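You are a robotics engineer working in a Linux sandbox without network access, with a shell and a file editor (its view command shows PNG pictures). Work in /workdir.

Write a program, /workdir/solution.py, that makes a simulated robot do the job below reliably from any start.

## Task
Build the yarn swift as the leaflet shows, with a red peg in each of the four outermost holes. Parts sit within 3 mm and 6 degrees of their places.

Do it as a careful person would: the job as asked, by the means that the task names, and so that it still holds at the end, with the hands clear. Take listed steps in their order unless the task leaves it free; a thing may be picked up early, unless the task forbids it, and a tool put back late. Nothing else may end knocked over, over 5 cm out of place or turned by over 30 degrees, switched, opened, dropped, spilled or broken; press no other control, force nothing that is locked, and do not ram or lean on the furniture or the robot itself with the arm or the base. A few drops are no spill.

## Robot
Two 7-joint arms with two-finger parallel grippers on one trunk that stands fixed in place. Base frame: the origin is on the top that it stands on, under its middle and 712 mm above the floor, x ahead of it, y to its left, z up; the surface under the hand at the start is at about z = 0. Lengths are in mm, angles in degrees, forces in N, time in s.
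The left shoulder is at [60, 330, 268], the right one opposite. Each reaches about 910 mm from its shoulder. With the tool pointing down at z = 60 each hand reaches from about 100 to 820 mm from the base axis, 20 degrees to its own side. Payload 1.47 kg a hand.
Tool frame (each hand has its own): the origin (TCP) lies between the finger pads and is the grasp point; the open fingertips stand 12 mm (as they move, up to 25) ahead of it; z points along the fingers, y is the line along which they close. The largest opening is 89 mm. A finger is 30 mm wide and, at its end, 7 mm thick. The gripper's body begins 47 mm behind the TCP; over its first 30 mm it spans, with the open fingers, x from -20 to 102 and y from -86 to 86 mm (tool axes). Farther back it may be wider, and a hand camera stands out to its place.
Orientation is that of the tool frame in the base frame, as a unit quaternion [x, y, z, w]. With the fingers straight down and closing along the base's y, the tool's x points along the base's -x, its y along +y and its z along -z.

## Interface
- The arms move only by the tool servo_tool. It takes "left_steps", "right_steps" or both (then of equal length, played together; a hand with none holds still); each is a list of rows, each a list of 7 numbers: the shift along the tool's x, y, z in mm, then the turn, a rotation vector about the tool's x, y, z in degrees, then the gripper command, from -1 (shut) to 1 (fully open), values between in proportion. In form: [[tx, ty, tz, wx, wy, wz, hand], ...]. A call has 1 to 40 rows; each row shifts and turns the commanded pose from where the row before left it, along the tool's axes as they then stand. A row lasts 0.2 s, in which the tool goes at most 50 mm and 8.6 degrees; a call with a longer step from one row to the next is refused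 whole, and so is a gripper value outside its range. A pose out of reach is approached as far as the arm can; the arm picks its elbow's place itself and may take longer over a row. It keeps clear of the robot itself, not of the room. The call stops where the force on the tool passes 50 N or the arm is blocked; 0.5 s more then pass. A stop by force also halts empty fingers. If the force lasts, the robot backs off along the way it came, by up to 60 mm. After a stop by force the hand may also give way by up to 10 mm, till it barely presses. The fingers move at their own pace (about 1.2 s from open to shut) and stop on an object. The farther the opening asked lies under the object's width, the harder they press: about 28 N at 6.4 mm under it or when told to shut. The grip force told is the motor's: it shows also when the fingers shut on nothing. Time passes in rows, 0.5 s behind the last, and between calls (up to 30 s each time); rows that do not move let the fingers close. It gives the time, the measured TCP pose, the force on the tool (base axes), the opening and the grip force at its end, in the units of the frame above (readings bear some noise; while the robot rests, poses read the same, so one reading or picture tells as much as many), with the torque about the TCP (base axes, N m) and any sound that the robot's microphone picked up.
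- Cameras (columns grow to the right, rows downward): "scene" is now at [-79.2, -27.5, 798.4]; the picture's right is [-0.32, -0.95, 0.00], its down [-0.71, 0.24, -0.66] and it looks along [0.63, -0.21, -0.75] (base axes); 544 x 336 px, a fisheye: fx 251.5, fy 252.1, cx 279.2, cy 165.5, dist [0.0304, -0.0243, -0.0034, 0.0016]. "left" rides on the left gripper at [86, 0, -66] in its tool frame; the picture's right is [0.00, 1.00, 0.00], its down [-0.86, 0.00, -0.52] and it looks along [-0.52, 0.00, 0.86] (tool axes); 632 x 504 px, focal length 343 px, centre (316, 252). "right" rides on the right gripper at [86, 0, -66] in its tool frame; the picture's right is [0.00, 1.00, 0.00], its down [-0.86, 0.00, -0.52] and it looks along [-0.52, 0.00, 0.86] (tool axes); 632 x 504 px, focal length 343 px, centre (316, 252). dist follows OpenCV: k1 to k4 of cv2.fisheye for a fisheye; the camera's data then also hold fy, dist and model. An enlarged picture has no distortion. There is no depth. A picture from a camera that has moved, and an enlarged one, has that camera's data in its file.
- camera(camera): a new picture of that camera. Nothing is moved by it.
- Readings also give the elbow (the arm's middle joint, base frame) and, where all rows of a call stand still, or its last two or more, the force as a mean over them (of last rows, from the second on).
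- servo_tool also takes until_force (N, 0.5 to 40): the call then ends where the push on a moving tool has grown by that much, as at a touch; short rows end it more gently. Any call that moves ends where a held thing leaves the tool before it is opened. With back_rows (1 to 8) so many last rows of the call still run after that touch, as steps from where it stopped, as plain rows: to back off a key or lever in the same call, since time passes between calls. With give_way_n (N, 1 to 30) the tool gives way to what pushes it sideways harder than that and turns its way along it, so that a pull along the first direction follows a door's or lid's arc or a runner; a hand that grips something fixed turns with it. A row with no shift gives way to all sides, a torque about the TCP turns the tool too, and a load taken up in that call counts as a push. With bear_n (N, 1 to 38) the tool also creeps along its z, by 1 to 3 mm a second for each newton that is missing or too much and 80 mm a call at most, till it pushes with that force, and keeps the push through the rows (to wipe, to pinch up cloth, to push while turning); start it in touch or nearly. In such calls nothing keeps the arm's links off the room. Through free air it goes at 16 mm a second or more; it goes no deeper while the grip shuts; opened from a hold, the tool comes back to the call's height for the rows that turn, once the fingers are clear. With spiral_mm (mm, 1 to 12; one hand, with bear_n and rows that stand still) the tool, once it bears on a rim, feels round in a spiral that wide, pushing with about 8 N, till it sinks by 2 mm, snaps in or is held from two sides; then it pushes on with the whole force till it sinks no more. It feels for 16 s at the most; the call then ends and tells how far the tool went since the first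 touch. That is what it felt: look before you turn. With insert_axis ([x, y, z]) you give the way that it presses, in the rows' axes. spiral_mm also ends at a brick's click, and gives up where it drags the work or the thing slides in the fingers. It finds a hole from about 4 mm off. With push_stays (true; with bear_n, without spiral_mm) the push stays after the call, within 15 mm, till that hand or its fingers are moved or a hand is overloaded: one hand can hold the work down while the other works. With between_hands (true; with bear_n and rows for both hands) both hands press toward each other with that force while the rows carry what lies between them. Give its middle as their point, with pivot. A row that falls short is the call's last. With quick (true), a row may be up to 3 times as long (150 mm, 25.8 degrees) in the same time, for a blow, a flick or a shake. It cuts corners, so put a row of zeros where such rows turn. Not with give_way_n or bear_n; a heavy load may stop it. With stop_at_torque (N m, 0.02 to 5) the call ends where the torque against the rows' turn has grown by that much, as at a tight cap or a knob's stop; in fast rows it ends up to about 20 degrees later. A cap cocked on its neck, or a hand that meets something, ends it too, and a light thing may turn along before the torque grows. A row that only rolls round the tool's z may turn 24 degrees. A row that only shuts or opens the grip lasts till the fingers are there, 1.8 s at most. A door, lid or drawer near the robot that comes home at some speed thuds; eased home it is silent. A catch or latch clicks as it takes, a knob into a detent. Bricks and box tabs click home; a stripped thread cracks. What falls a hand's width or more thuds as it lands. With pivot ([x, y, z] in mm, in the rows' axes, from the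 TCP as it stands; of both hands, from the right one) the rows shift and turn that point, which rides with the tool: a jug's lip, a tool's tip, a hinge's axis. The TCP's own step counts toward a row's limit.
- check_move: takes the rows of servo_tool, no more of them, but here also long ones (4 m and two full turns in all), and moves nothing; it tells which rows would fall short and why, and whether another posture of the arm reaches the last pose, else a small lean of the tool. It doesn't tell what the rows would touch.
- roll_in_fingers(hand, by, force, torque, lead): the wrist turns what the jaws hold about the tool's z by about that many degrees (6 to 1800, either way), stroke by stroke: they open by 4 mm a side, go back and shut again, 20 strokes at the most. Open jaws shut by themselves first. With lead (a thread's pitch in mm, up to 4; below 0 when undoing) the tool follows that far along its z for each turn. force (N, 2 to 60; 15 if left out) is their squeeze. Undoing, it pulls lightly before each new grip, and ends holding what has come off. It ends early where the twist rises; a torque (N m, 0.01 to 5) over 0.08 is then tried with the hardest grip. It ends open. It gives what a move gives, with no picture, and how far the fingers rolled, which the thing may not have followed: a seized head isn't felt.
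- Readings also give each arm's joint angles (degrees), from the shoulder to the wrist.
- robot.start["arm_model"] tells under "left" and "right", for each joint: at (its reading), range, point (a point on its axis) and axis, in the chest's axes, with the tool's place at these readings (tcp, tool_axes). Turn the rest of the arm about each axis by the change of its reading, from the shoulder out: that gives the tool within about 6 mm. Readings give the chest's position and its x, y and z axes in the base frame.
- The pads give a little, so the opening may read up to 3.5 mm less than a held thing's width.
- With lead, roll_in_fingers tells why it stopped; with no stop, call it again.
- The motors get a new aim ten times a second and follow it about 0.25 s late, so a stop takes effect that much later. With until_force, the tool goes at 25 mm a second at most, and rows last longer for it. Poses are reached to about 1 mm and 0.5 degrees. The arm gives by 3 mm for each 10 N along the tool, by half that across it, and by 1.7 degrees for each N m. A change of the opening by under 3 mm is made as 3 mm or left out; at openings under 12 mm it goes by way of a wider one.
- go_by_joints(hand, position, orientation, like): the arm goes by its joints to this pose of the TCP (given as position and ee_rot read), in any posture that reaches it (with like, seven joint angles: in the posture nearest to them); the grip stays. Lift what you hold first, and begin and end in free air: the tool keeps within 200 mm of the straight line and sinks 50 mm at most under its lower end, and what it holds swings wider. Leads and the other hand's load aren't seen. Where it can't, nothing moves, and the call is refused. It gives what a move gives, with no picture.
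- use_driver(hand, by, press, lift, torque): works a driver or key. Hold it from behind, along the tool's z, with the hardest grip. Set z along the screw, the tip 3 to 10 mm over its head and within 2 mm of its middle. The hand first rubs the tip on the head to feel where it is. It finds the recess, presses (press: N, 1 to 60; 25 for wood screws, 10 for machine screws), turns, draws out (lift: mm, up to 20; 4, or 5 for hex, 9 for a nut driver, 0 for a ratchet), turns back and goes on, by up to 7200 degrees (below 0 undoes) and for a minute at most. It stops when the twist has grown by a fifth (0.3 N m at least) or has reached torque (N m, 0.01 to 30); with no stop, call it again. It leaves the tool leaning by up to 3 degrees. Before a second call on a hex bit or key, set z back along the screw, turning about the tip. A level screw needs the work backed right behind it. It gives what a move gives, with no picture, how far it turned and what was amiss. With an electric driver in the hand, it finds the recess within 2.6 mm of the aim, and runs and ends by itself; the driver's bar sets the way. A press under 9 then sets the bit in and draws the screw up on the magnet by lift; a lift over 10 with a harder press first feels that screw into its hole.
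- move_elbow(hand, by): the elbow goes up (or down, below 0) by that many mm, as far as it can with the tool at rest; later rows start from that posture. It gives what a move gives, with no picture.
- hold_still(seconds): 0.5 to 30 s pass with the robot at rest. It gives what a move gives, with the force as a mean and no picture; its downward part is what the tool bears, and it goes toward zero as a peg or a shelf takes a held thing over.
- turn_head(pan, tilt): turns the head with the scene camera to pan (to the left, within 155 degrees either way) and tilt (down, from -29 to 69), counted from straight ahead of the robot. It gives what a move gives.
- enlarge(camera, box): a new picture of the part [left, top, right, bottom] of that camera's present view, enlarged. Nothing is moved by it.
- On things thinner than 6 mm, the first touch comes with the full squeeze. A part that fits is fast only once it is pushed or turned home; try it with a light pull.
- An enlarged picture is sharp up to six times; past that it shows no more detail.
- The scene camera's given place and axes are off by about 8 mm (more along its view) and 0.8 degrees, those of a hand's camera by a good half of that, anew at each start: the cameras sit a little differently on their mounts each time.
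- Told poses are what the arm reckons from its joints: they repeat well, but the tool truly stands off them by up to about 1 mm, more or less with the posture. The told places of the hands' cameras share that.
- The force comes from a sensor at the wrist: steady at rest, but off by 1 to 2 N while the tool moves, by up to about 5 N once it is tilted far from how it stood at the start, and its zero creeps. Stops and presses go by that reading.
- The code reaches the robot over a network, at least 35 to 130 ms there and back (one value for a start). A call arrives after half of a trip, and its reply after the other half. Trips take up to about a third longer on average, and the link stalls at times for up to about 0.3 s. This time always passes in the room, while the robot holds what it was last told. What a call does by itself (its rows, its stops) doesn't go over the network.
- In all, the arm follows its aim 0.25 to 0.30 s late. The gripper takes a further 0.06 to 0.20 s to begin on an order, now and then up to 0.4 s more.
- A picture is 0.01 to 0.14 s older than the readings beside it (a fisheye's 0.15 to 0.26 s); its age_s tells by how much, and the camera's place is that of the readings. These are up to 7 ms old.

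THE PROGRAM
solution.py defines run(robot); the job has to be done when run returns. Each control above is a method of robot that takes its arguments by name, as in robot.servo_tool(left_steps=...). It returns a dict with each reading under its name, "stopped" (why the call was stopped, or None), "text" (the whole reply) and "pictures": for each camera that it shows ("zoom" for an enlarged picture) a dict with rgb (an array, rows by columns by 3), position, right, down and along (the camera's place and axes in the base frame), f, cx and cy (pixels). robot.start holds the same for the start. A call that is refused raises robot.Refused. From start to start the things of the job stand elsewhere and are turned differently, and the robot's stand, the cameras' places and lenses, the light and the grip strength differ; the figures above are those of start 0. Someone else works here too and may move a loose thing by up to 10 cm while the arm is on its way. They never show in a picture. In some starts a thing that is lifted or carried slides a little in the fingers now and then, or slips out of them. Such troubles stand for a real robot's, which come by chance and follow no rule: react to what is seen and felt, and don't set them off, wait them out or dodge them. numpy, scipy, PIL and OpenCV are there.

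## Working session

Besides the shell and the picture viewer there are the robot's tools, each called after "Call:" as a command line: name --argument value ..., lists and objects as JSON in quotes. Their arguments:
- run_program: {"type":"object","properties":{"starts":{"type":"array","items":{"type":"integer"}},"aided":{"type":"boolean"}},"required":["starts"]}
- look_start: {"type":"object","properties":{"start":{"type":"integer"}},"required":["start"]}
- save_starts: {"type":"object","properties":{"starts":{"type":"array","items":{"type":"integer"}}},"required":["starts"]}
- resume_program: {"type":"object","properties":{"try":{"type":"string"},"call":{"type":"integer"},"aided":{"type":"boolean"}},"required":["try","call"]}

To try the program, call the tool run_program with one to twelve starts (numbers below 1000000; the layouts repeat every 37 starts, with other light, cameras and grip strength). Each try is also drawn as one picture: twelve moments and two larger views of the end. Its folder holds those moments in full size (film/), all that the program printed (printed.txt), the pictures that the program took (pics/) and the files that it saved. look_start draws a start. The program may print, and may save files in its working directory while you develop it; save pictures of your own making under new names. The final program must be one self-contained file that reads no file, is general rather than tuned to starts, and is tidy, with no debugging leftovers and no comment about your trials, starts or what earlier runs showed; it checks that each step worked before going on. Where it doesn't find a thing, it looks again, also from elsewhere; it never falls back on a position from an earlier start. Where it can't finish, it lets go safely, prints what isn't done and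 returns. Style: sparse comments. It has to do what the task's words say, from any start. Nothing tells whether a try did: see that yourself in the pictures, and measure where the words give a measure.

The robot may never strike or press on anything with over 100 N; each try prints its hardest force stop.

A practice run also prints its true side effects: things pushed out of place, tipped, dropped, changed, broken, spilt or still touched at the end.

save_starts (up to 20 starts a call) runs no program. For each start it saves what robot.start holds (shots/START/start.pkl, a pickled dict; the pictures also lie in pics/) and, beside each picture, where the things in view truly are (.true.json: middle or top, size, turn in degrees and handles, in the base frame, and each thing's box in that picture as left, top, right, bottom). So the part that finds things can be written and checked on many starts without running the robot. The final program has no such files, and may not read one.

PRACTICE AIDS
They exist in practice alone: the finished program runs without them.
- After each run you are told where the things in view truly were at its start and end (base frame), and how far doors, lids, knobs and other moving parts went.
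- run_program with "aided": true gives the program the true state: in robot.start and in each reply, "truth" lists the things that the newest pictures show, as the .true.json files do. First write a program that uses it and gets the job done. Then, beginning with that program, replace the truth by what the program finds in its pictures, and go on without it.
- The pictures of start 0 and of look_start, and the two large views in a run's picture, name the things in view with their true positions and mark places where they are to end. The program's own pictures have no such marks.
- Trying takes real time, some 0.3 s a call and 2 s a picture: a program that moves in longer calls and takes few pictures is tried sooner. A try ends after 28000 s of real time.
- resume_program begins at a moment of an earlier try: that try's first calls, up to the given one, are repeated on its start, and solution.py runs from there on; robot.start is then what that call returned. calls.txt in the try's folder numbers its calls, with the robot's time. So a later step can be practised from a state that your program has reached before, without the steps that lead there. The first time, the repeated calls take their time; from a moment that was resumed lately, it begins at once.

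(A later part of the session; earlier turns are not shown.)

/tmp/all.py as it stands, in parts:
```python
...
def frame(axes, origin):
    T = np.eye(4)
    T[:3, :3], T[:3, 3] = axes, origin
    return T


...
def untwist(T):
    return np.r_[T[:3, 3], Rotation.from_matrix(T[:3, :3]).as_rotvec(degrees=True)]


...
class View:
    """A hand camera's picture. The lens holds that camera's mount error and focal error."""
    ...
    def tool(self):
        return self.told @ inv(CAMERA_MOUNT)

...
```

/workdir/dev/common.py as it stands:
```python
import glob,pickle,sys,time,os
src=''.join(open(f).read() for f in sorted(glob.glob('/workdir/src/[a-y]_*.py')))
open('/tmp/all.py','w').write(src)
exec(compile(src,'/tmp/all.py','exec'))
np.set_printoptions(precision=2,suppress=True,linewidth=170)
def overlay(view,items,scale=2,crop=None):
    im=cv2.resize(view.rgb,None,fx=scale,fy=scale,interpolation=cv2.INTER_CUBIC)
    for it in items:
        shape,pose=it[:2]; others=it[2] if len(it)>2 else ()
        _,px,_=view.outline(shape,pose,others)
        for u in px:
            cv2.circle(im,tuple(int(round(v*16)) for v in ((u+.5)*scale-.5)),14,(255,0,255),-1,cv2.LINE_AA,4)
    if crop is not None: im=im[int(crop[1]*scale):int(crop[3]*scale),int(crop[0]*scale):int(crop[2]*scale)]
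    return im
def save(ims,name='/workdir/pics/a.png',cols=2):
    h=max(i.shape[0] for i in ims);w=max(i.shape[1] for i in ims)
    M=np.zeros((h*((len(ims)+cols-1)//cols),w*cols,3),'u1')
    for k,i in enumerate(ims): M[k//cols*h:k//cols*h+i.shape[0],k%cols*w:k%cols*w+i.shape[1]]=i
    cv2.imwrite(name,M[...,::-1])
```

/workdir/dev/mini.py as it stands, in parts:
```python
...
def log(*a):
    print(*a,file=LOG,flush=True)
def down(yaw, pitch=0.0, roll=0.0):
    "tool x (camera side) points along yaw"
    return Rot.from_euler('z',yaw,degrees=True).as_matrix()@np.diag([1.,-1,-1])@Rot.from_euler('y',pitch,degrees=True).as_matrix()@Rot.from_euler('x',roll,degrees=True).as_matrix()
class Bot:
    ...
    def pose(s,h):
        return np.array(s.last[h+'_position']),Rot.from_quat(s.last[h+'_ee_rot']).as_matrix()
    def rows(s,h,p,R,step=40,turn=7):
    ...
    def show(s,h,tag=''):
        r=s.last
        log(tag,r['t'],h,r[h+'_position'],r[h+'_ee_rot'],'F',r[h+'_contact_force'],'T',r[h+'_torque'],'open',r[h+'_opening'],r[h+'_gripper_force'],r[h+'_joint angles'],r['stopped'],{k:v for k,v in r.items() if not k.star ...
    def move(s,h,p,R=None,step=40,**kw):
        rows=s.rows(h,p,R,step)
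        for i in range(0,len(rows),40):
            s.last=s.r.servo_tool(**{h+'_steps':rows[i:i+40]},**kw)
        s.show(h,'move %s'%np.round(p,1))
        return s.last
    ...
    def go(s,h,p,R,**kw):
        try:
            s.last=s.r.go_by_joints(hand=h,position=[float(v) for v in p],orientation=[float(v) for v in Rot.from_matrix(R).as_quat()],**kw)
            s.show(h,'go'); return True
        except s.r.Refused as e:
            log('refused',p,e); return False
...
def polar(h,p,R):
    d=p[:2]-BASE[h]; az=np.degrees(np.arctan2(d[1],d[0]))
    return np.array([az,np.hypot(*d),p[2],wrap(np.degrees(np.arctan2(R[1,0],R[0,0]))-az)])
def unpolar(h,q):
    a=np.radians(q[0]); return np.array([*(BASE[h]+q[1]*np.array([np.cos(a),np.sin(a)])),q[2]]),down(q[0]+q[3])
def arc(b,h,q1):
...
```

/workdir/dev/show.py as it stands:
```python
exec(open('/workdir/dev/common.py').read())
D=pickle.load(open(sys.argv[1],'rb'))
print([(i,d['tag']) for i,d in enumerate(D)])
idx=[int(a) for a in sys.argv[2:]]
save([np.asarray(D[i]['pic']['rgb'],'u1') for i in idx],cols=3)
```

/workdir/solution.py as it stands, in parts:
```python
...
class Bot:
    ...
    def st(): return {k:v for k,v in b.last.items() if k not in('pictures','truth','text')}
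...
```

View /workdir/pics/a.png

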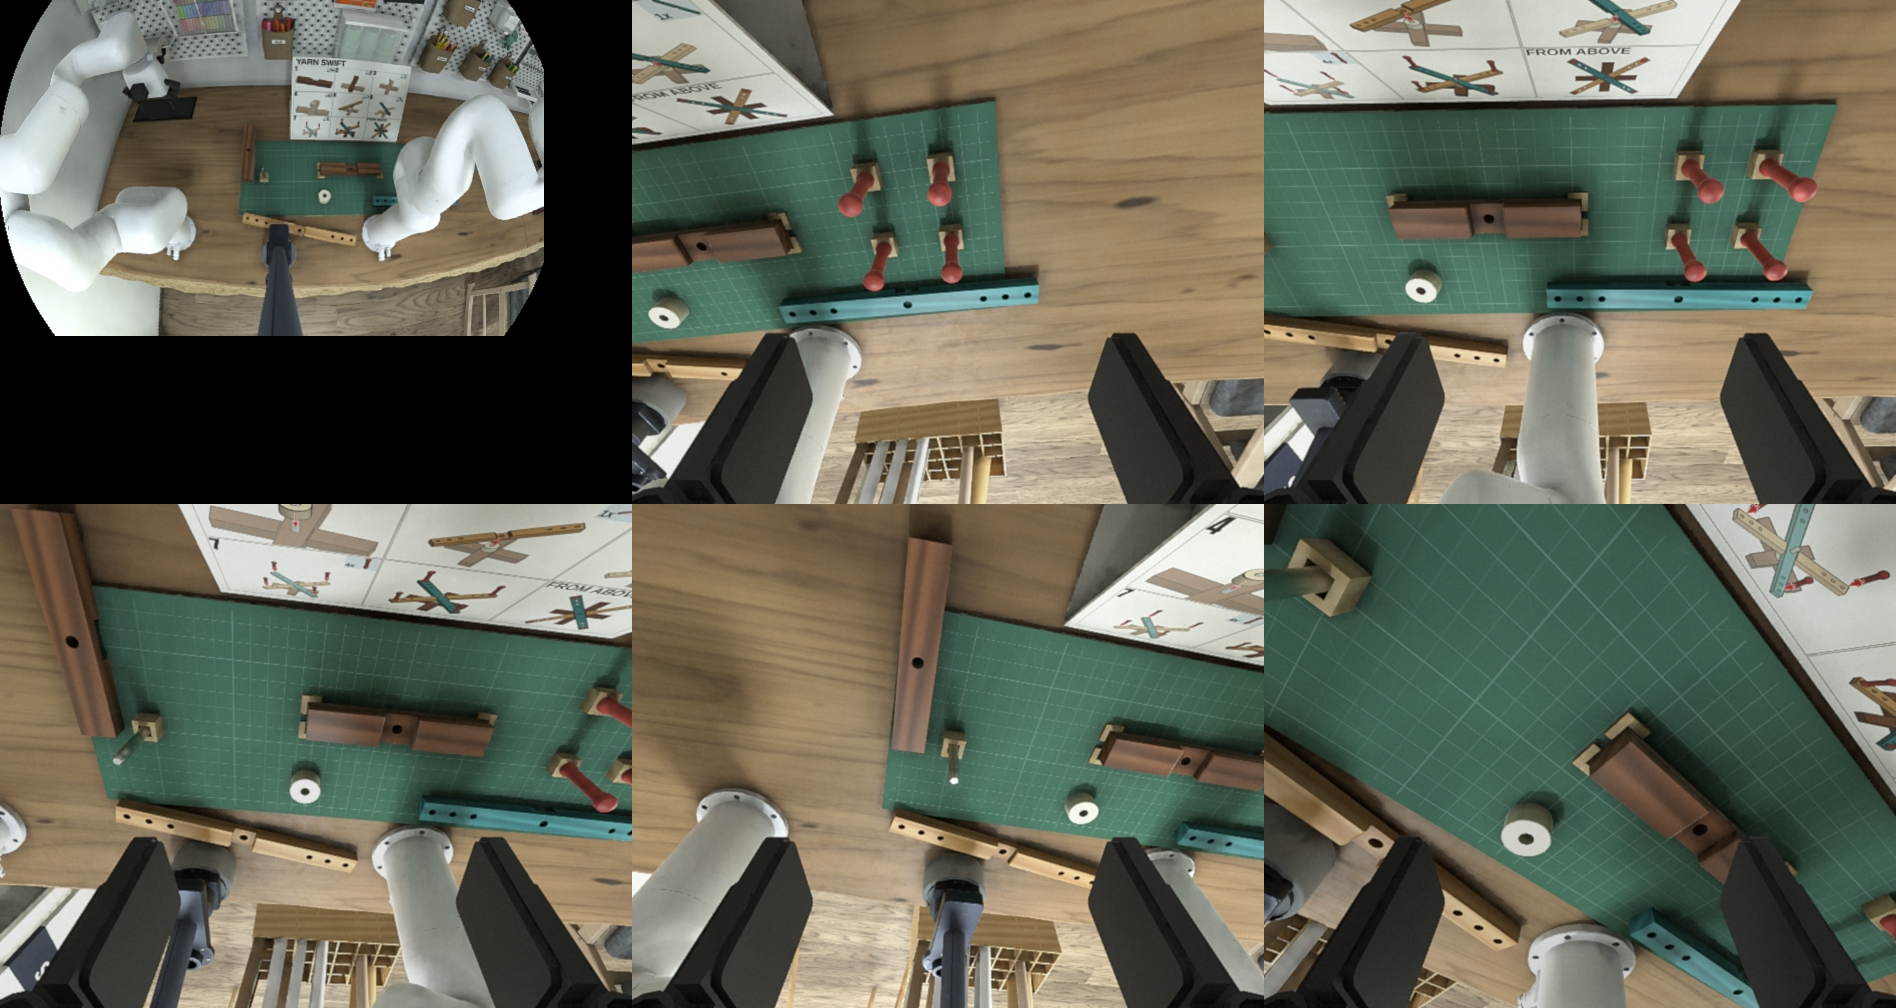

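```bash
cd /workdir && df -h . /tmp | cat; python -c "
import pickle,pprint
d=pickle.load(open('shots/1/start.pkl','rb'))
print([k for k in d])
print(d['arm_model']['right'])
for c in d['pictures']: print(c,{k:v for k,v in d['pictures'][c].items() if k!='rgb'})
D=pickle.load(open('runs/009_start1/data.pkl','rb'))
print({k:v for k,v in D[-1]['pic'].items() if k!='rgb'}); print(D[-2]['truth'][:3])
"; cut -c1-200 runs/009_start1/log.txt | tail -45; ls runs/009_start1/pics | head -20; head -12 runs/009_start1/calls.txt | cut -c1-200; du -sh runs/009_start1
```

```text
Filesystem      Size  Used Avail Use% Mounted on
/dev/vda        252G  1.9G   80G   3% /
/dev/vda        252G  1.9G   80G   3% /
['stopped', 'text', 't', 'left_position', 'left_ee_rot', 'left_contact_force', 'left_torque', 'left_opening', 'left_gripper_force', 'left_joint angles', 'left_elbow', 'right_position', 'right_ee_rot', 'right_contact_force', 'right_torque', 'right_opening', 'right_gripper_force', 'right_joint angles', 'right_elbow', 'chest position', 'chest axes', 'head pan, tilt', 'pictures', 'arm_model']
{'at': [-86.41, -14.89, -1.9, 111.74, -0.65, 83.09, 91.57], 'range': [[-175.0, 175.0], [-116.0, 118.0], [-175.0, 175.0], [-3.0, 181.0], [-175.0, 175.0], [-95.0, 178.0], [-175.0, 175.0]], 'point': [[60.0, -330.0, 0.0], [60.0, -330.0, 0.0], [55.3, -254.9, 283.2], [56.7, -305.6, 296.7], [67.1, -654.8, 332.7], [67.1, -654.8, 332.7], [69.2, -730.8, 235.8]], 'axis': [[0.0, 0.0, 1.0], [0.998, 0.0626, 0.0], [-0.0161, 0.2564, 0.9664], [0.9995, 0.0305, 0.0085], [0.0313, -0.9923, -0.1195], [0.9995, 0.0318, -0.0027], [-0.0026, -0.0009, -1.0]], 'slides': [False, False, False, False, False, False, False], 'tcp': [68.8, -730.9, 86.0], 'tool_axes': [[-1.0, -0.0044, 0.0026], [-0.0044, 1.0, -0.0009], [-0.0026, -0.0009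, -1.0]]}
scene {'position': array([-82.8, -35.2, 797.5]), 'right': array([-0.415 , -0.9098,  0.    ]), 'down': array([-0.6866,  0.3132, -0.6561]), 'along': array([ 0.597 , -0.2723, -0.7546]), 'f': 251.5, 'cx': 279.2, 'cy': 165.5, 'fy': 252.1, 'dist': array([ 0.0304, -0.0243, -0.0034,  0.0016]), 'model': 'fisheye', 'age_s': 0.166}
right {'position': array([ -17.7, -732.2,  420. ]), 'right': array([-0.0053,  1.    , -0.0018]), 'down': array([0.8562, 0.0056, 0.5168]), 'along': array([ 0.5168,  0.0012, -0.8562]), 'f': 342.8, 'cx': 316.0, 'cy': 252.0, 'age_s': 0.048}
left {'position': array([376.3, -25.9, 341.9]), 'right': array([-1.1e-03,  1.0e+00, -4.0e-04]), 'down': array([0.8548, 0.0011, 0.5188]), 'along': array([ 5.188e-01,  2.000e-04, -8.548e-01]), 'f': 342.8, 'cx': 316.0, 'cy': 252.0, 'age_s': 0.048}
{'position': array([299.9, 225.5, 184.3]), 'right': array([ 1.    ,  0.003 , -0.0024]), 'down': array([ 0.0031, -0.2395,  0.9709]), 'along': array([ 0.0023, -0.9709, -0.2395]), 'f': 1570.7, 'cx': 320.6, 'cy': 224.5, 'age_s': 0.043}
[{'name': 'swift cross foot', 'centre': [364.0, 90.0, 18.0], 'size': [220.0, 40.0, 24.0], 'yaw': -114.0, 'tilt': 0, 'foot_top_z': [6.0, 30.0]}, {'name': 'swift spindle', 'centre': [256.0, 49.0, 50.0], 'size': [12.0, 12.0, 88.0], 'yaw': -92.0, 'tilt': 0, 'foot_top_z': [6.0, 94.0]}, {'name': 'swift collar', 'centre': [204.0, -283.0, 17.0], 'size': [40.0, 40.0, 22.0], 'yaw': -179.0, 'tilt': 0, 'foot_top_z': [6.0, 28.0]}]
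arc [ 300. -100.  170.] 48.7 right [300.7, -100.3, 171.3] [0.928, 0.373, 0.0, -0.001] F [0.0, 0.1, -0.1] T [-0.02, 0.0, 0.01] open 88.8 0.1 [-12.6, -37.5, 52.2, 147.2, 33.1, 62.4, -27.6] None {"right 
arc [300. -50. 150.] 53.0 right [300.3, -50.1, 150.1] [0.18, 0.984, -0.001, 0.0] F [0.0, -0.3, -0.1] T [0.04, -0.01, 0.01] open 88.8 0.0 [7.4, -17.2, 41.3, 144.1, 14.7, 50.1, -121.5] None {"right join
arc [ 300. -450.  200.] 56.8 right [301.6, -450.3, 198.8] [0.745, 0.667, -0.001, -0.001] F [0.1, 0.1, 0.2] T [-0.01, 0.0, 0.0] open 88.8 0.1 [-32.8, -40.0, 5.8, 155.8, 4.1, 64.2, -113.8] None {"right 
arc [ 173. -750.  100.] 62.4 right [173.0, -749.9, 99.7] [0.794, -0.607, 0.0, -0.001] F [0.0, -0.2, 0.0] T [0.02, -0.01, 0.0] open 88.8 0.0 [-71.1, 4.9, -3.8, 134.4, 0.6, 40.8, -0.6] None {"right join
arc [ 128. -592.  100.] 65.3 right [129.3, -592.1, 98.5] [0.991, -0.137, 0.001, 0.002] F [0.0, 0.0, 0.0] T [-0.01, 0.0, 0.0] open 88.8 0.1 [-71.2, -27.8, -4.5, 166.5, -3.2, 41.0, -57.2] None {"right j
arc [ 445. -565.  130.] 68.6 right [444.7, -563.4, 130.7] [0.963, -0.268, -0.001, -0.004] F [0.0, 0.2, -0.1] T [-0.04, -0.01, 0.01] open 88.8 0.1 [-49.7, 4.2, 18.4, 129.4, -1.3, 46.9, 0.7] None {"righ
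arc [ 300. -480.  150.] 70.8 right [300.7, -479.9, 149.7] [0.961, -0.277, 0.0, 0.004] F [0.2, 0.1, -0.1] T [-0.02, 0.02, 0.0] open 88.8 0.2 [-49.1, -33.6, 17.9, 159.6, 11.7, 53.2, -9.0] None {"right j
arc [ 285. -250.   80.] 73.3 right [283.8, -250.3, 80.6] [0.986, 0.168, 0.002, -0.001] F [0.1, 0.0, 0.1] T [0.0, 0.01, 0.01] open 88.8 0.0 [-7.8, -38.0, 35.3, 172.4, 30.8, 44.2, -21.2] None {"right jo
arc [ 244. -283.  100.] 75.0 right [245.1, -282.8, 99.5] [0.992, 0.128, 0.0, -0.001] F [0.1, 0.3, -0.3] T [-0.05, 0.0, 0.0] open 88.8 0.1 [-5.8, -58.7, 28.2, 178.8, 27.9, 59.8, -19.9] None {"right joi
arc [182. -70.  80.] 77.7 right [181.4, -69.9, 80.7] [0.844, 0.536, -0.002, -0.003] F [0.1, 0.1, 0.2] T [-0.02, 0.0, 0.0] open 88.8 0.1 [17.4, -30.1, 53.4, 162.5, 36.8, 42.8, -26.9] None {"right joint
arc [300. -50. 130.] 79.8 right [300.4, -50.1, 130.4] [0.909, 0.417, -0.001, 0.001] F [-0.2, 0.0, 0.0] T [0.0, -0.03, 0.01] open 88.8 0.1 [-4.8, -17.9, 54.0, 145.3, 19.6, 47.3, -15.1] None {"right joi
arc [364.  90. 120.] 82.5 right [364.0, 90.3, 119.7] [0.999, -0.051, 0.002, -0.001] F [-0.1, 0.2, -0.2] T [-0.04, -0.02, 0.01] open 88.8 0.1 [6.9, 25.4, 51.7, 113.8, -25.3, 52.4, 77.6] None {"right jo
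arc [345.  50. 115.] 84.1 right [344.8, 50.0, 115.0] [0.998, -0.061, 0.002, 0.001] F [0.3, 0.0, 0.2] T [-0.01, 0.03, 0.01] open 88.8 0.0 [-0.4, 16.9, 55.5, 124.4, -19.2, 47.5, 74.1] None {"right joint
grip 40 86.0 right [344.9, 50.1, 115.0] [0.998, -0.061, 0.001, 0.001] F [0.0, 0.0, 0.1] T [-0.01, 0.0, 0.01] open 39.6 0.1 [-0.3, 16.9, 55.5, 124.3, -19.2, 47.6, 74.2] None {"right joints allow a turn
arc [255.  50. 150.] 87.7 right [255.4, 49.9, 150.3] [1.0, 0.027, -0.001, -0.003] F [0.1, 0.2, -0.1] T [-0.03, 0.0, 0.0] open 39.6 0.0 [-7.3, -6.5, 69.2, 133.2, 8.4, 49.2, 53.2] None {"right joints al
move [255  50  90] 88.7 right [254.0, 50.2, 90.2] [1.0, 0.027, -0.001, 0.002] F [-0.5, 0.2, 0.5] T [-0.02, -0.05, 0.0] open 39.6 0.1 [-3.6, 12.4, 66.6, 135.9, -17.5, 40.7, 72.9] None {"right joints al
grip 0 90.4 right [254.5, 49.6, 89.8] [1.0, 0.025, -0.001, 0.0] F [-0.1, 0.8, 0.0] T [0.01, 0.01, 0.0] open 11.9 25.3 [-3.9, 12.2, 66.6, 136.1, -17.2, 40.4, 72.7] None {"right joints allow a turn abou
move [255  50 160] 92.0 right [255.1, 50.8, 160.8] [1.0, 0.025, -0.001, 0.002] F [0.1, 0.1, -0.6] T [-0.02, 0.0, 0.0] open 11.9 24.7 [-9.5, -9.0, 71.0, 131.7, 10.8, 51.9, 51.6] None {"right joints all
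arc [ 300. -100.  160.] 94.0 right [300.7, -100.4, 158.6] [1.0, 0.0, 0.001, -0.002] F [0.0, -0.1, -0.7] T [0.0, 0.0, 0.0] open 11.9 25.2 [-1.7, -29.8, 43.9, 149.5, 24.9, 55.4, 23.5] None {"right joint
arc [300. 200. 250.] 97.5 left [300.1, 199.5, 249.6] [0.756, 0.655, -0.003, -0.001] F [0.0, 0.1, -0.1] T [0.0, 0.01, 0.0] open 88.8 0.0 [-123.6, 44.4, 157.9, 147.5, -15.4, 75.5, 126.1] None {"left joi
move [300 120 200] 99.6 left [299.5, 120.5, 200.1] [0.654, 0.653, -0.269, 0.272] F [-0.1, -0.3, 0.2] T [0.04, 0.0, 0.0] open 88.8 0.1 [-117.3, 58.2, 130.0, 170.2, 0.1, 34.6, 112.5] None {"left joints 
move [300 250 230] 101.3 left [300.7, 249.9, 230.2] [0.655, 0.652, -0.27, 0.271] F [-0.2, 0.0, 0.3] T [0.03, -0.01, 0.02] open 88.8 0.1 [-138.0, 70.4, 125.1, 161.7, -7.1, 65.0, 103.3] None {"left join
arc [255.  50. 150.] 103.3 right [255.5, 50.1, 150.2] [1.0, 0.025, 0.0, -0.001] F [0.0, 0.0, -0.4] T [0.0, -0.01, 0.01] open 11.9 24.9 [-11.0, -7.4, 72.8, 133.0, 9.4, 49.5, 52.8] None {"right joints a
move [255  50  92] 106.4 right [255.0, 49.5, 92.4] [1.0, 0.025, -0.001, -0.002] F [0.1, 0.7, -0.3] T [-0.01, 0.03, 0.0] open 11.9 25.2 [-6.7, 12.5, 69.4, 136.2, -18.0, 40.6, 73.2] None {"right joints 
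grip 45 107.8 right [255.1, 49.5, 92.4] [1.0, 0.025, -0.001, -0.002] F [0.2, 0.1, 0.3] T [-0.02, 0.02, 0.0] open 44.9 0.0 [-6.7, 12.6, 69.4, 136.1, -18.0, 40.6, 73.2] None {"right joints allow a turn 
move [255  50 160] 109.0 right [254.6, 50.7, 160.5] [1.0, 0.024, 0.001, -0.001] F [-0.1, -0.5, 0.4] T [0.06, -0.01, 0.0] open 44.9 0.1 [-10.8, -10.3, 72.2, 132.0, 12.5, 51.7, 50.6] None {"right joints
arc [ 345. -480.  160.] 113.6 right [345.1, -480.4, 161.8] [0.971, -0.24, -0.002, 0.0] F [0.1, 0.1, 0.1] T [-0.03, 0.0, 0.0] open 44.9 0.0 [-42.0, -24.7, 14.0, 151.6, 7.1, 52.8, -5.9] None {"right joi
move [ 345 -480   90] 114.7 right [344.8, -479.4, 89.3] [0.971, -0.239, -0.003, 0.0] F [0.0, 0.0, 0.1] T [-0.01, 0.0, 0.01] open 44.9 0.1 [-42.0, -14.4, 15.2, 157.2, 6.1, 37.2, -4.5] None {"right join
grip 0 116.1 right [344.8, -479.6, 89.4] [0.971, -0.239, -0.002, 0.0] F [-0.1, 0.0, 0.1] T [-0.02, -0.01, 0.0] open 21.1 24.5 [-42.0, -14.5, 15.2, 157.2, 6.1, 37.1, -4.5] None {"right joints allow a t
move [ 345 -480  190] 118.2 right [345.4, -480.4, 190.4] [0.971, -0.239, -0.003, 0.0] F [0.4, -0.1, -0.1] T [0.0, 0.05, 0.0] open 21.1 24.9 [-42.6, -27.3, 14.0, 148.4, 7.3, 58.6, -6.3] None {"right jo
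arc [ 300. -100.  160.] 121.4 right [300.1, -99.8, 157.6] [1.0, -0.004, 0.0, 0.003] F [-0.2, 0.0, 0.0] T [-0.01, -0.04, 0.0] open 21.1 25.1 [-7.8, -32.6, 49.7, 148.9, 28.9, 57.3, 20.8] None {"right jo
move [300 120 200] 123.1 left [300.6, 119.9, 199.9] [0.653, 0.654, -0.271, 0.268] F [0.8, -0.1, 0.5] T [0.06, 0.07, -0.08] open 88.8 0.1 [-116.4, 57.9, 129.4, 169.7, -0.5, 34.8, 113.3] None {"left joi
(0.5, 0, 0) [300.3, -100.3, 157.6] [0.0, -0.2, 0.1]
(0.5, 0, 0) [301.6, -99.7, 157.6] [0.2, 0.0, 0.1]
(0.5, 0, 0) [301.6, -99.8, 157.6] [0.5, 0.0, -0.1]
(0.5, 0, 0) [302.6, -100.2, 157.4] [-0.1, 0.2, -0.1]
(0, 0, 2) [302.7, -100.0, 148.1] [0.1, -0.1, 0.1]
(0, 0, 2) [302.4, -100.2, 137.6] [0.2, 0.1, 0.3]
(0, 0.5, 0) [302.6, -100.1, 138.0] [0.1, 0.0, 0.1]
(0, 0.5, 0) [302.0, -100.9, 137.7] [0.4, 0.1, 0.2]
(0, 0.5, 0) [302.1, -100.9, 137.7] [0.3, -0.1, 0.2]
(0, 0, 2) [302.5, -101.6, 128.2] [0.2, 0.0, -0.1]
(0, 0, -2) [302.5, -101.1, 138.5] [0.3, 0.1, 0.0]
(0, 0, 2) [302.4, -101.4, 127.9] [0.1, 0.0, 0.4]
(0, 0, -2) [302.2, -101.4, 138.2] [0.3, 0.1, 0.0]
000_left.json
000_left.png
000_right.json
000_right.png
000_scene.json
000_scene.png
005_left.json
005_left.png
008_left.json
008_left.png
010_left.json
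010_left.png
013_left.json
013_left.png
016_left.json
016_left.png
021_right.json
021_right.png
023_right.json
023_right.png
1 1.2 s servo_tool
2 7.0 s servo_tool
3 10.7 s servo_tool
4 10.8 s camera
5 13.0 s servo_tool
6 13.2 s camera
7 15.6 s servo_tool
8 15.7 s camera
9 20.4 s servo_tool
10 20.5 s camera
11 27.8 s servo_tool
12 27.9 s camera
53M	runs/009_start1
```

```bash
cd /workdir && cp dev/mini.py solution.py && cat >> solution.py <<'EOF'
def run(robot):
    b=Bot(robot)
    log(robot.start['arm_model']['left'])
    h='left'
    b.move(h,[400,-25,300])
    arc(b,h,[0,280,300,0])
    def el(h,by):
        try:
            b.last=robot.move_elbow(hand=h,by=by); b.show(h,'elbow'); log(b.last[h+'_elbow'], b.last['text'][:100])
        except robot.Refused as e: log('refused',e)
    el(h,100)
    h='right'
    arc(b,h,[0,280,330,0]); log(b.last[h+'_elbow'])
    el(h,100); el(h,100)
    arc(b,h,[0,240,150,0]); log(b.last[h+'_elbow'])
    el(h,100); el(h,100)
    arc(b,h,[0,280,330,0])
    p,R=b.pose(h)
    j=b.last[h+'_joint angles']
    b.go(h,p,R,like=[0,-30,0,130,0,80,0])
    for k in range(3):
        for q in ([-50,420,200,0],[-50,420,150,0],[20,230,200,-30],[20,230,150,-30],[55,480,200,60],[55,480,150,60],[0,280,330,0]):
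            arc(b,h,q)
    def chk(q,pitch):
        p,R=b.pose(h); q0=polar(h,p,R); rows=[]
        for i in range(1,11):
            qq=q0+(np.array(q)-q0)*i/10
            p1,R1=unpolar(h,qq); R1=down(qq[0]+qq[3],-pitch*i/10)
            rows.append([float(v) for v in (*(R.T@(p1-p)),*Rot.from_matrix(R.T@R1).as_rotvec(degrees=True),-0.3)]); p,R=p1,R1
        return robot.check_move(right_steps=rows)
    for z in (30,140,200):
      for psi in (0,45,90):
        for pitch in (0,15,30,45):
            log(z,psi,pitch,[r for r in (90,100,110,120,130,140,150,165,180,200) if 'every row' in chk([30,r,z,psi],pitch)['text']][:1])
    r=chk([30,90,140,0],0); log({k:v for k,v in r.items() if k!='truth'})
EOF
```

```text
(no output)
```

Call:
run_program --starts '[1]' --aided true

```text
start 1: the program ran to its end; ended at 124 s after 393 calls; force stops 0; side effects: none; picture: runs/010_start1/film.png
truly, at the start (base frame, mm): swift cross foot middle [364.0, 90.0, 18.0], turned -114.0 degrees; swift spindle middle [255.0, 50.0, 50.0], turned -90.0 degrees; swift collar middle [204.0, -283.0, 17.0], turned -179.0 degrees; plain swift arm middle [152.0, -70.0, 15.0], turned -105.0 degrees; teal swift arm middle [128.0, -592.0, 15.0], turned -74.0 degrees; swift peg middle [255.0, -480.0, 53.0], turned -90.0 degrees; swift peg middle [255.0, -565.0, 53.0], turned -90.0 degrees; swift peg middle [345.0, -480.0, 53.0], turned -90.0 degrees; swift peg middle [345.0, -565.0, 53.0], turned -90.0 degrees; jute pouch middle [635.0, 7.0, 310.0], turned -90.0 degrees; twine roll middle [623.0, -233.0, 246.0], turned -90.0 degrees; twine roll middle [623.0, -233.0, 322.0], turned -90.0 degrees; yarn swift leaflet middle [510.0, -250.0, 133.0], turned -90.0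 degrees; big clear tub middle [623.0, -297.0, 296.0], turned -90.0 degrees; twine roll middle [623.0, -297.0, 246.0], turned -90.0 degrees; twine roll middle [623.0, -297.0, 322.0], turned -90.0 degrees
truly, at the end (base frame, mm): swift cross foot middle [364.0, 90.0, 18.0], turned -114.0 degrees; swift spindle middle [255.0, 50.0, 50.0], turned -90.0 degrees; swift collar middle [204.0, -283.0, 17.0], turned -179.0 degrees; plain swift arm middle [152.0, -70.0, 15.0], turned -105.0 degrees; teal swift arm middle [128.0, -592.0, 15.0], turned -74.0 degrees; swift peg middle [255.0, -480.0, 53.0], turned -90.0 degrees; swift peg middle [255.0, -565.0, 53.0], turned -90.0 degrees; swift peg middle [345.0, -480.0, 53.0], turned -90.0 degrees; swift peg middle [345.0, -565.0, 53.0], turned -90.0 degrees; twine roll middle [623.0, -361.0, 322.0], turned -90.0 degrees; twine roll middle [623.0, -297.0, 322.0], turned -90.0 degrees; big clear tub middle [623.0, -297.0, 296.0], turned -90.0 degrees; big tub lid middle [623.0, -297.0, 394.0], turned -90.0 degrees; twine roll middle [623.0, -361.0, 246.0], turned -90.0 degrees; twine roll middle [623.0, -297.0, 246.0], turned -90.0 degrees; twine roll middle [623.0, -233.0, 322.0], turned -90.0 degrees
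truly, parts that move: left socket flap turns from 0 (shut) to 95 (open) degrees: -0 at the start, -0 to -0 on the way, -0 at the end
```

```bash
cd /workdir && sed -e 's/F \[.*open//' -e 's/ joints allow a turn about the//' runs/010_start1/log.txt | cut -c1-900 | awk '{ if (length($0)>220 && NR>1 && NR<66) print substr($0,1,220); else print }'
```

```text
{'at': [25.41, 12.0, 18.0, 94.45, -3.83, 74.17, -135.93], 'range': [[-175.0, 175.0], [-116.0, 118.0], [-175.0, 175.0], [-3.0, 181.0], [-175.0, 175.0], [-95.0, 178.0], [-175.0, 175.0]], 'point': [[60.0, 330.0, 0.0], [60.0, 330.0, 0.0], [115.0, 303.9, 286.6], [152.2, 268.3, 276.3], [407.6, 28.1, 257.1], [407.6, 28.1, 257.1], [462.2, -24.8, 160.1]], 'axis': [[0.0, 0.0, -1.0], [0.4291, 0.9033, 0.0], [-0.1878, 0.0892, -0.9781], [0.681, 0.7294, -0.0642], [-0.6911, 0.6692, 0.273], [0.6957, 0.7184, 0.0], [0.0002, -0.0002, 1.0]], 'slides': [False, False, False, False, False, False, False], 'tcp': [462.2, -24.8, 10.3], 'tool_axes': [[-1.0, 0.0002, 0.0002], [0.0002, 1.0, 0.0002], [-0.0002, 0.0002, -1.0]]}
move [400 -25 300] 1.2 left [400.4, -24.0, 299.9] [0.0, 1.0, 0.0, 0.001]  88.8 0.0 [26.6, 2.4, 20.0, 102.4, -0.9, 75.2, -133.2] None {"left tool's z of": [40.0, -300.0]}
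arc [340. 330. 300.] 7.2 left [339.7, 329.0, 300.5] [1.0, 0.001, -0.002, 0.0]  88.8 0.1 [-11.1, -40.0, 8.2, 138.9, 5.3, 81.1, -5.5] None {"left tool's z of": [270.0, -260.0]}
elbow 8.2 left [339.8, 328.9, 300.5] [1.0, 0.0, -0.002, 0.0]  88.8 0.1 [-11.0, -40.0, 8.2, 138.9, 5.3, 81.1, -5.6] None {'left hand out of reach, approached as far as the arm can': 'row 1'}
[-83.9, 294.2, 526.1] t: 8.2
left_position: [339.8, 328.9, 300.5]
left_ee_rot: [1.0, 0.0, -0.002, 0.0]
left_contact_force:
arc [ 340. -330.  330.] 14.0 right [340.5, -329.8, 330.4] [1.0, 0.0, 0.002, 0.002]  88.8 0.0 [-25.6, -41.6, 17.3, 133.6, 11.3, 86.6, -13.1] None {"right tool's z of": [260.0, -270.0]}
[-74.9, -248.0, 520.1]
elbow 15.1 right [340.6, -329.8, 330.3] [1.0, -0.001, 0.002, 0.002]  88.8 0.1 [-15.6, -40.0, 10.7, 133.8, 6.7, 85.5, -7.8] None {'right hand out of reach, approached as far as the arm can': 'row 1'}
[-81.1, -281.0, 526.1] t: 15.1
left_position: [339.8, 328.9, 300.5]
left_ee_rot: [1.0, 0.0, -0.003, 0.0]
left_contact_force
elbow 16.1 right [340.6, -329.9, 330.5] [1.0, -0.001, 0.002, 0.002]  88.8 0.0 [-15.7, -40.0, 10.8, 133.8, 6.8, 85.5, -7.8] None {'right hand out of reach, approached as far as the arm can': 'row 1'}
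[-80.9, -280.0, 526.0] t: 16.1
left_position: [339.8, 328.9, 300.5]
left_ee_rot: [1.0, 0.0, -0.002, 0.0]
left_contact_force
arc [ 300. -330.  150.] 18.1 right [298.9, -329.5, 150.3] [1.0, -0.001, -0.002, -0.003]  88.8 0.1 [-12.0, -45.2, 12.4, 166.4, 10.6, 58.8, -8.7] None {"right tool's z of": [210.0, -240.0]}
[-105.9, -283.1, 511.1]
elbow 19.1 right [299.1, -329.5, 150.6] [1.0, -0.001, -0.001, -0.003]  88.8 0.1 [-12.0, -45.2, 12.4, 166.3, 10.6, 58.8, -8.7] None {'right hand out of reach, approached as far as the arm can': 'row 1'}
[-105.9, -283.1, 511.1] t: 19.1
left_position: [339.8, 328.8, 300.5]
left_ee_rot: [1.0, 0.0, -0.002, 0.0]
left_contact_force
elbow 20.0 right [299.0, -329.5, 150.6] [1.0, -0.001, -0.001, -0.003]  88.8 0.1 [-12.0, -45.2, 12.4, 166.3, 10.6, 58.8, -8.7] None {'right hand out of reach, approached as far as the arm can': 'row 1'}
[-105.9, -283.1, 511.1] t: 20.0
left_position: [339.8, 328.8, 300.5]
left_ee_rot: [1.0, 0.0, -0.002, 0.0]
left_contact_force
arc [ 340. -330.  330.] 22.1 right [340.8, -329.6, 329.8] [1.0, -0.001, 0.0, 0.001]  88.8 0.0 [-13.7, -39.6, 9.5, 133.8, 5.9, 85.5, -6.7] None {"right tool's z of": [260.0, -270.0]}
go 23.2 right [340.6, -329.7, 329.9] [1.0, -0.001, 0.0, 0.002]  88.8 0.0 [0.0, -38.9, 0.2, 133.8, -0.1, 85.1, 0.2] None {}
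arc [ 330.  -651.7  200. ] 26.5 right [330.4, -651.5, 199.4] [0.906, -0.424, -0.001, 0.0]  88.8 0.1 [-23.5, -8.2, -25.5, 130.0, -4.3, 57.7, 3.7] None {"right tool's z of": [170.0, -180.0]}
arc [ 330.  -651.7  150. ] 27.9 right [329.3, -651.5, 149.7] [0.906, -0.423, 0.001, 0.0]  88.8 0.0 [-23.5, -3.9, -26.3, 134.7, -2.3, 48.8, 1.8] None {"right tool's z of": [170.0, -180.0]}
arc [ 276.1 -251.3  200. ] 31.8 right [274.8, -252.3, 200.9] [0.996, -0.088, 0.001, 0.001]  88.8 0.1 [9.8, -51.8, 9.0, 161.2, 7.3, 70.5, 23.0] None {"right tool's z of": [190.0, -280.0]}
arc [ 276.1 -251.3  150. ] 33.2 right [276.5, -251.0, 150.4] [0.996, -0.085, -0.002, -0.002]  88.8 0.1 [10.4, -47.7, 9.9, 167.7, 8.8, 59.9, 22.3] None {"right tool's z of": [200.0, -270.0]}
arc [335.3  63.2 200. ] 37.7 right [335.3, 64.4, 199.2] [0.537, 0.844, 0.001, 0.0]  88.8 0.1 [37.5, 3.8, 17.9, 117.6, -1.3, 58.6, -59.0] None {"right tool's z of": [230.0, -110.0]}
arc [335.3  63.2 150. ] 39.1 right [334.9, 62.9, 150.6] [0.537, 0.844, -0.001, 0.0]  88.8 0.1 [37.6, 7.5, 17.9, 121.7, -3.0, 51.3, -57.8] None {"right tool's z of": [230.0, -120.0]}
arc [ 340. -330.  330.] 43.4 right [339.1, -330.2, 329.6] [1.0, -0.001, 0.001, 0.0]  88.8 0.0 [4.0, -39.4, -2.8, 134.1, -1.7, 85.1, 2.1] None {"right tool's z of": [260.0, -270.0]}
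arc [ 330.  -651.7  200. ] 46.6 right [330.1, -651.9, 199.6] [0.906, -0.423, -0.001, 0.0]  88.8 0.1 [-19.3, -8.6, -29.7, 129.9, -5.1, 57.8, 4.1] None {"right tool's z of": [170.0, -220.0]}
arc [ 330.  -651.7  150. ] 48.1 right [330.3, -651.9, 150.2] [0.906, -0.423, 0.0, 0.0]  88.8 0.1 [-19.2, -4.0, -30.5, 134.4, -2.7, 49.0, 2.1] None {"right tool's z of": [170.0, -180.0]}
arc [ 276.1 -251.3  200. ] 51.9 right [274.8, -251.2, 200.4] [0.996, -0.086, 0.0, 0.002]  88.8 0.0 [13.8, -51.3, 5.6, 161.3, 4.5, 70.1, 25.6] None {"right tool's z of": [190.0, -280.0]}
arc [ 276.1 -251.3  150. ] 53.6 right [276.3, -251.6, 149.8] [0.996, -0.086, 0.0, -0.003]  88.8 0.1 [14.0, -47.7, 6.0, 168.1, 5.5, 59.4, 25.1] None {"right tool's z of": [200.0, -270.0]}
arc [335.3  63.2 200. ] 58.0 right [336.3, 64.0, 200.0] [0.539, 0.842, -0.001, 0.003]  88.8 0.0 [42.0, 4.0, 13.4, 117.1, -1.4, 59.1, -58.7] None {"right tool's z of": [230.0, -110.0]}
arc [335.3  63.2 150. ] 59.5 right [335.7, 62.6, 150.2] [0.535, 0.845, -0.002, -0.002]  88.8 0.1 [41.7, 7.5, 13.5, 121.5, -2.0, 51.4, -58.9] None {"right tool's z of": [230.0, -120.0]}
arc [ 340. -330.  330.] 63.7 right [338.1, -330.3, 328.4] [1.0, -0.002, 0.001, -0.002]  88.8 0.2 [7.4, -39.8, -5.2, 134.5, -3.2, 85.1, 3.9] None {"right tool's z of": [260.0, -270.0]}
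arc [ 330.  -651.7  200. ] 67.0 right [329.8, -652.1, 199.8] [0.907, -0.42, -0.001, 0.002]  88.8 0.1 [-15.6, -9.1, -33.1, 130.0, -6.1, 57.7, 4.5] None {"right tool's z of": [170.0, -220.0]}
arc [ 330.  -651.7  150. ] 68.4 right [330.3, -651.3, 149.8] [0.906, -0.423, 0.0, -0.003]  88.8 0.2 [-15.5, -4.0, -34.2, 134.4, -2.6, 49.1, 2.1] None {"right tool's z of": [170.0, -180.0]}
arc [ 276.1 -251.3  200. ] 72.3 right [277.1, -251.7, 199.1] [0.996, -0.091, 0.001, 0.002]  88.8 0.0 [16.2, -50.6, 3.4, 161.3, 2.5, 69.3, 27.9] None {"right tool's z of": [190.0, -280.0]}
arc [ 276.1 -251.3  150. ] 73.7 right [276.4, -250.7, 149.7] [0.996, -0.086, 0.0, -0.002]  88.8 0.1 [16.6, -47.4, 3.6, 168.1, 3.3, 59.2, 27.3] None {"right tool's z of": [200.0, -270.0]}
arc [335.3  63.2 200. ] 78.2 right [334.2, 64.0, 199.8] [0.537, 0.843, -0.002, 0.002]  88.8 0.0 [45.5, 3.8, 9.9, 117.3, -1.0, 59.2, -59.0] None {"right tool's z of": [230.0, -110.0]}
arc [335.3  63.2 150. ] 79.6 right [335.2, 62.7, 150.3] [0.536, 0.844, 0.002, -0.001]  88.8 0.0 [45.1, 7.1, 10.0, 122.1, -1.4, 50.7, -59.2] None {"right tool's z of": [230.0, -110.0]}
arc [ 340. -330.  330.] 83.9 right [340.9, -329.1, 329.8] [1.0, -0.001, 0.0, 0.0]  88.8 0.0 [12.1, -39.4, -8.2, 133.8, -5.2, 85.4, 6.3] None {"right tool's z of": [260.0, -270.0]}
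30 0 0 [180]
30 0 15 [110]
30 0 30 [90]
30 0 45 [100]
30 45 0 [180]
30 45 15 [130]
30 45 30 [130]
30 45 45 [130]
30 90 0 [180]
30 90 15 [165]
30 90 30 [165]
30 90 45 [150]
140 0 0 [130]
140 0 15 [100]
140 0 30 [90]
140 0 45 [90]
140 45 0 [120]
140 45 15 [110]
140 45 30 [120]
140 45 45 [120]
140 90 0 [165]
140 90 15 [150]
140 90 30 [150]
140 90 45 [140]
200 0 0 [130]
200 0 15 [100]
200 0 30 [90]
200 0 45 [90]
200 45 0 [130]
200 45 15 [110]
200 45 30 [110]
200 45 45 [110]
200 90 0 [165]
200 90 15 [150]
200 90 30 [150]
200 90 45 [140]
{'stopped': None, 'text': "right hand would fall short: row 9, 10 (row 9: the arm would meet the robot's body; short by 26.0 mm and 3.0 degrees; no clear posture reaches the last pose from here; it does with the tool turned by [-29.0, 8.0, 0.0] degrees about the base axes)", 'right hand would fall short': "row 9, 10 (row 9: the arm would meet the robot's body; short by 26.0 mm and 3.0 degrees; no clear posture reaches the last pose from here; it does with the tool turned by [-29.0, 8.0, 0.0] degrees about the base axes)", 'pictures': {}}
```

```bash
cd /workdir && python dev/show.py runs/007_start0/data.pkl 0 && python dev/show.py runs/009_start1/data.pkl 0
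```

```text
[(0, ''), (1, ''), (2, ''), (3, ''), (4, 'cal'), (5, 'cal'), (6, 'cal'), (7, 'cal'), (8, 'cal'), (9, 'cal'), (10, 'z'), (11, 'grip'), (12, 'spindle'), (13, 'g'), (14, 'grip'), (15, 'g'), (16, 'grip'), (17, 'g'), (18, 'lying'), (19, 'lying')]
[(0, 'cal'), (1, 'cal'), (2, 'cal'), (3, 'cal'), (4, 'cal'), (5, 'cal'), (6, 'cal'), (7, 'cal'), (8, 'cal'), (9, 'cal'), (10, 'cal'), (11, 'cal'), (12, 'teal'), (13, 'cal'), (14, 'teal'), (15, 'cal'), (16, 'peg'), (17, 'cal'), (18, 'bottom'), (19, 'cal'), (20, 'collar'), (21, 'cal'), (22, 'plain'), (23, 'cal'), (24, 'cross'), (25, 'cal'), (26, 'spindle'), (27, 'held spindle'), (28, 'held spindle'), (29, 'x'), (30, 'side spindle'), (31, 'held peg'), (32, 'held peg'), (33, 'x'), (34, 'side peg')]
```

```bash
cd /workdir && python - <<'EOF'
exec(open('/workdir/dev/common.py').read())
A=pickle.load(open('runs/007_start0/data.pkl','rb'));B=pickle.load(open('runs/009_start1/data.pkl','rb'))
ims=[A[i]['pic']['rgb'] for i in (11,13,15,17)]+[B[i]['pic']['rgb'] for i in (16,26,28,31,32)]
save([cv2.resize(np.asarray(i,'u1'),None,fx=.8,fy=.8,interpolation=cv2.INTER_AREA) for i in ims],cols=3)
EOF
```

```text
(no output)
```

View /workdir/pics/a.png

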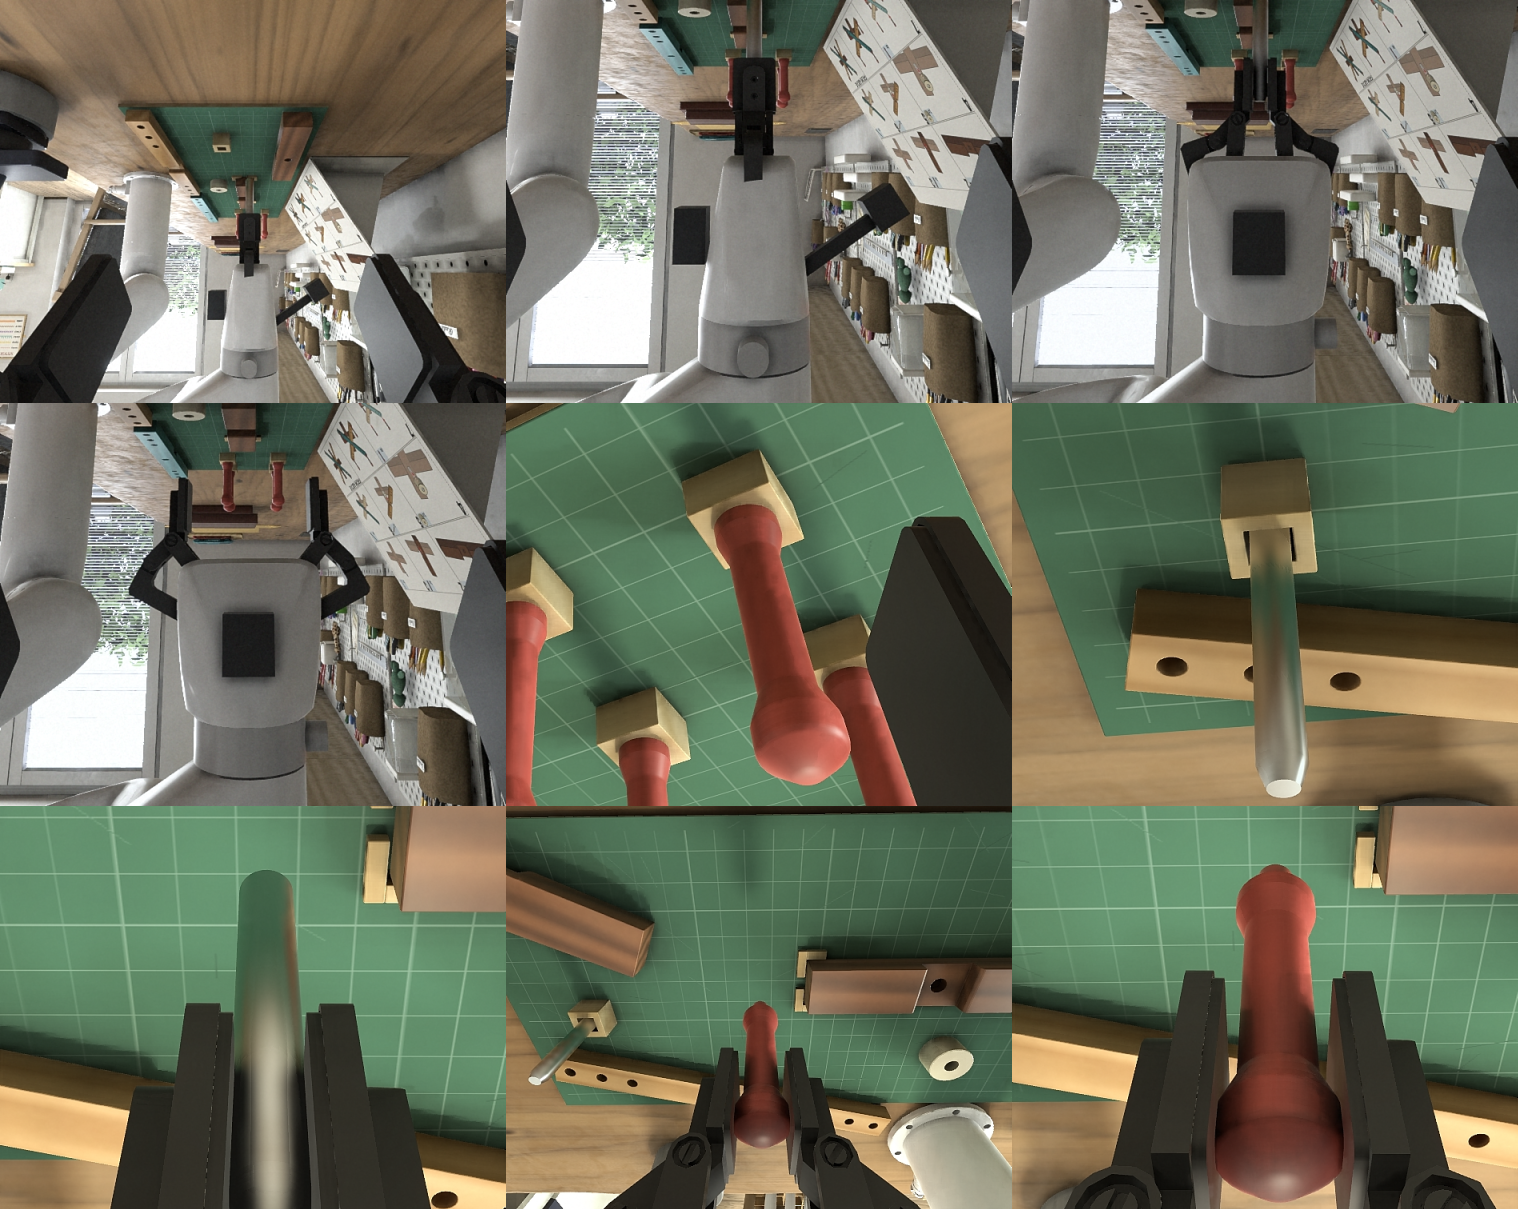

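```bash
cd /workdir && python - <<'EOF'
exec(open('/workdir/dev/common.py').read())
for s in (1,2,3,5,10,12,14):
    D=pickle.load(open(f'runs/008_start{s}/data.pkl','rb'))
    A=[];b=[];rr=[]
    for d in D:
        if d['tag'] in('survey','cal'):
            h=d['cam'];st=d['state'];R=Rotation.from_quat(st[h+'_ee_rot']).as_matrix()
            v=View(d['pic'],np.zeros(7),89)
            A.append(np.c_[np.eye(3)[:,:2],v.tool[:3,:3]]);b.append(d['pic']['position']-np.array(st[h+'_position']));rr.append(untwist(frame(R.T@v.tool[:3,:3],(0,0,0)))[3:])
    A=np.vstack(A);b=np.concatenate(b);x=np.linalg.lstsq(A,b,rcond=None)[0]
    print(s,x,np.std((A@x-b).reshape(-1,3),0),np.mean(rr,0),np.std(rr,0))
EOF
```

```text
1 [ -0.11  -1.03  86.5    0.11 -65.78] [0.16 0.15 0.19] [-0.03  0.07 -0.08] [0.08 0.08 0.06]
2 [  0.99  -0.49  86.55  -0.13 -65.93] [0.16 0.18 0.14] [0.02 0.04 0.07] [0.05 0.07 0.04]
3 [ -0.71   0.28  86.43   0.03 -65.86] [0.1  0.08 0.14] [ 0.03  0.07 -0.  ] [0.04 0.09 0.03]
5 [  0.65   0.33  86.44   0.17 -65.97] [0.16 0.16 0.14] [ 0.01 -0.03 -0.02] [0.03 0.06 0.05]
10 [  0.87  -0.22  86.42   0.06 -65.47] [0.17 0.17 0.24] [-0.08  0.01 -0.03] [0.13 0.09 0.05]
12 [  0.65   0.5   86.51   0.06 -65.95] [0.09 0.08 0.13] [-0.03  0.01 -0.04] [0.04 0.05 0.05]
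14 [ -0.62  -0.21  86.44   0.18 -66.  ] [0.11 0.15 0.14] [ 0.01 -0.02 -0.14] [0.09 0.1  0.05]
```

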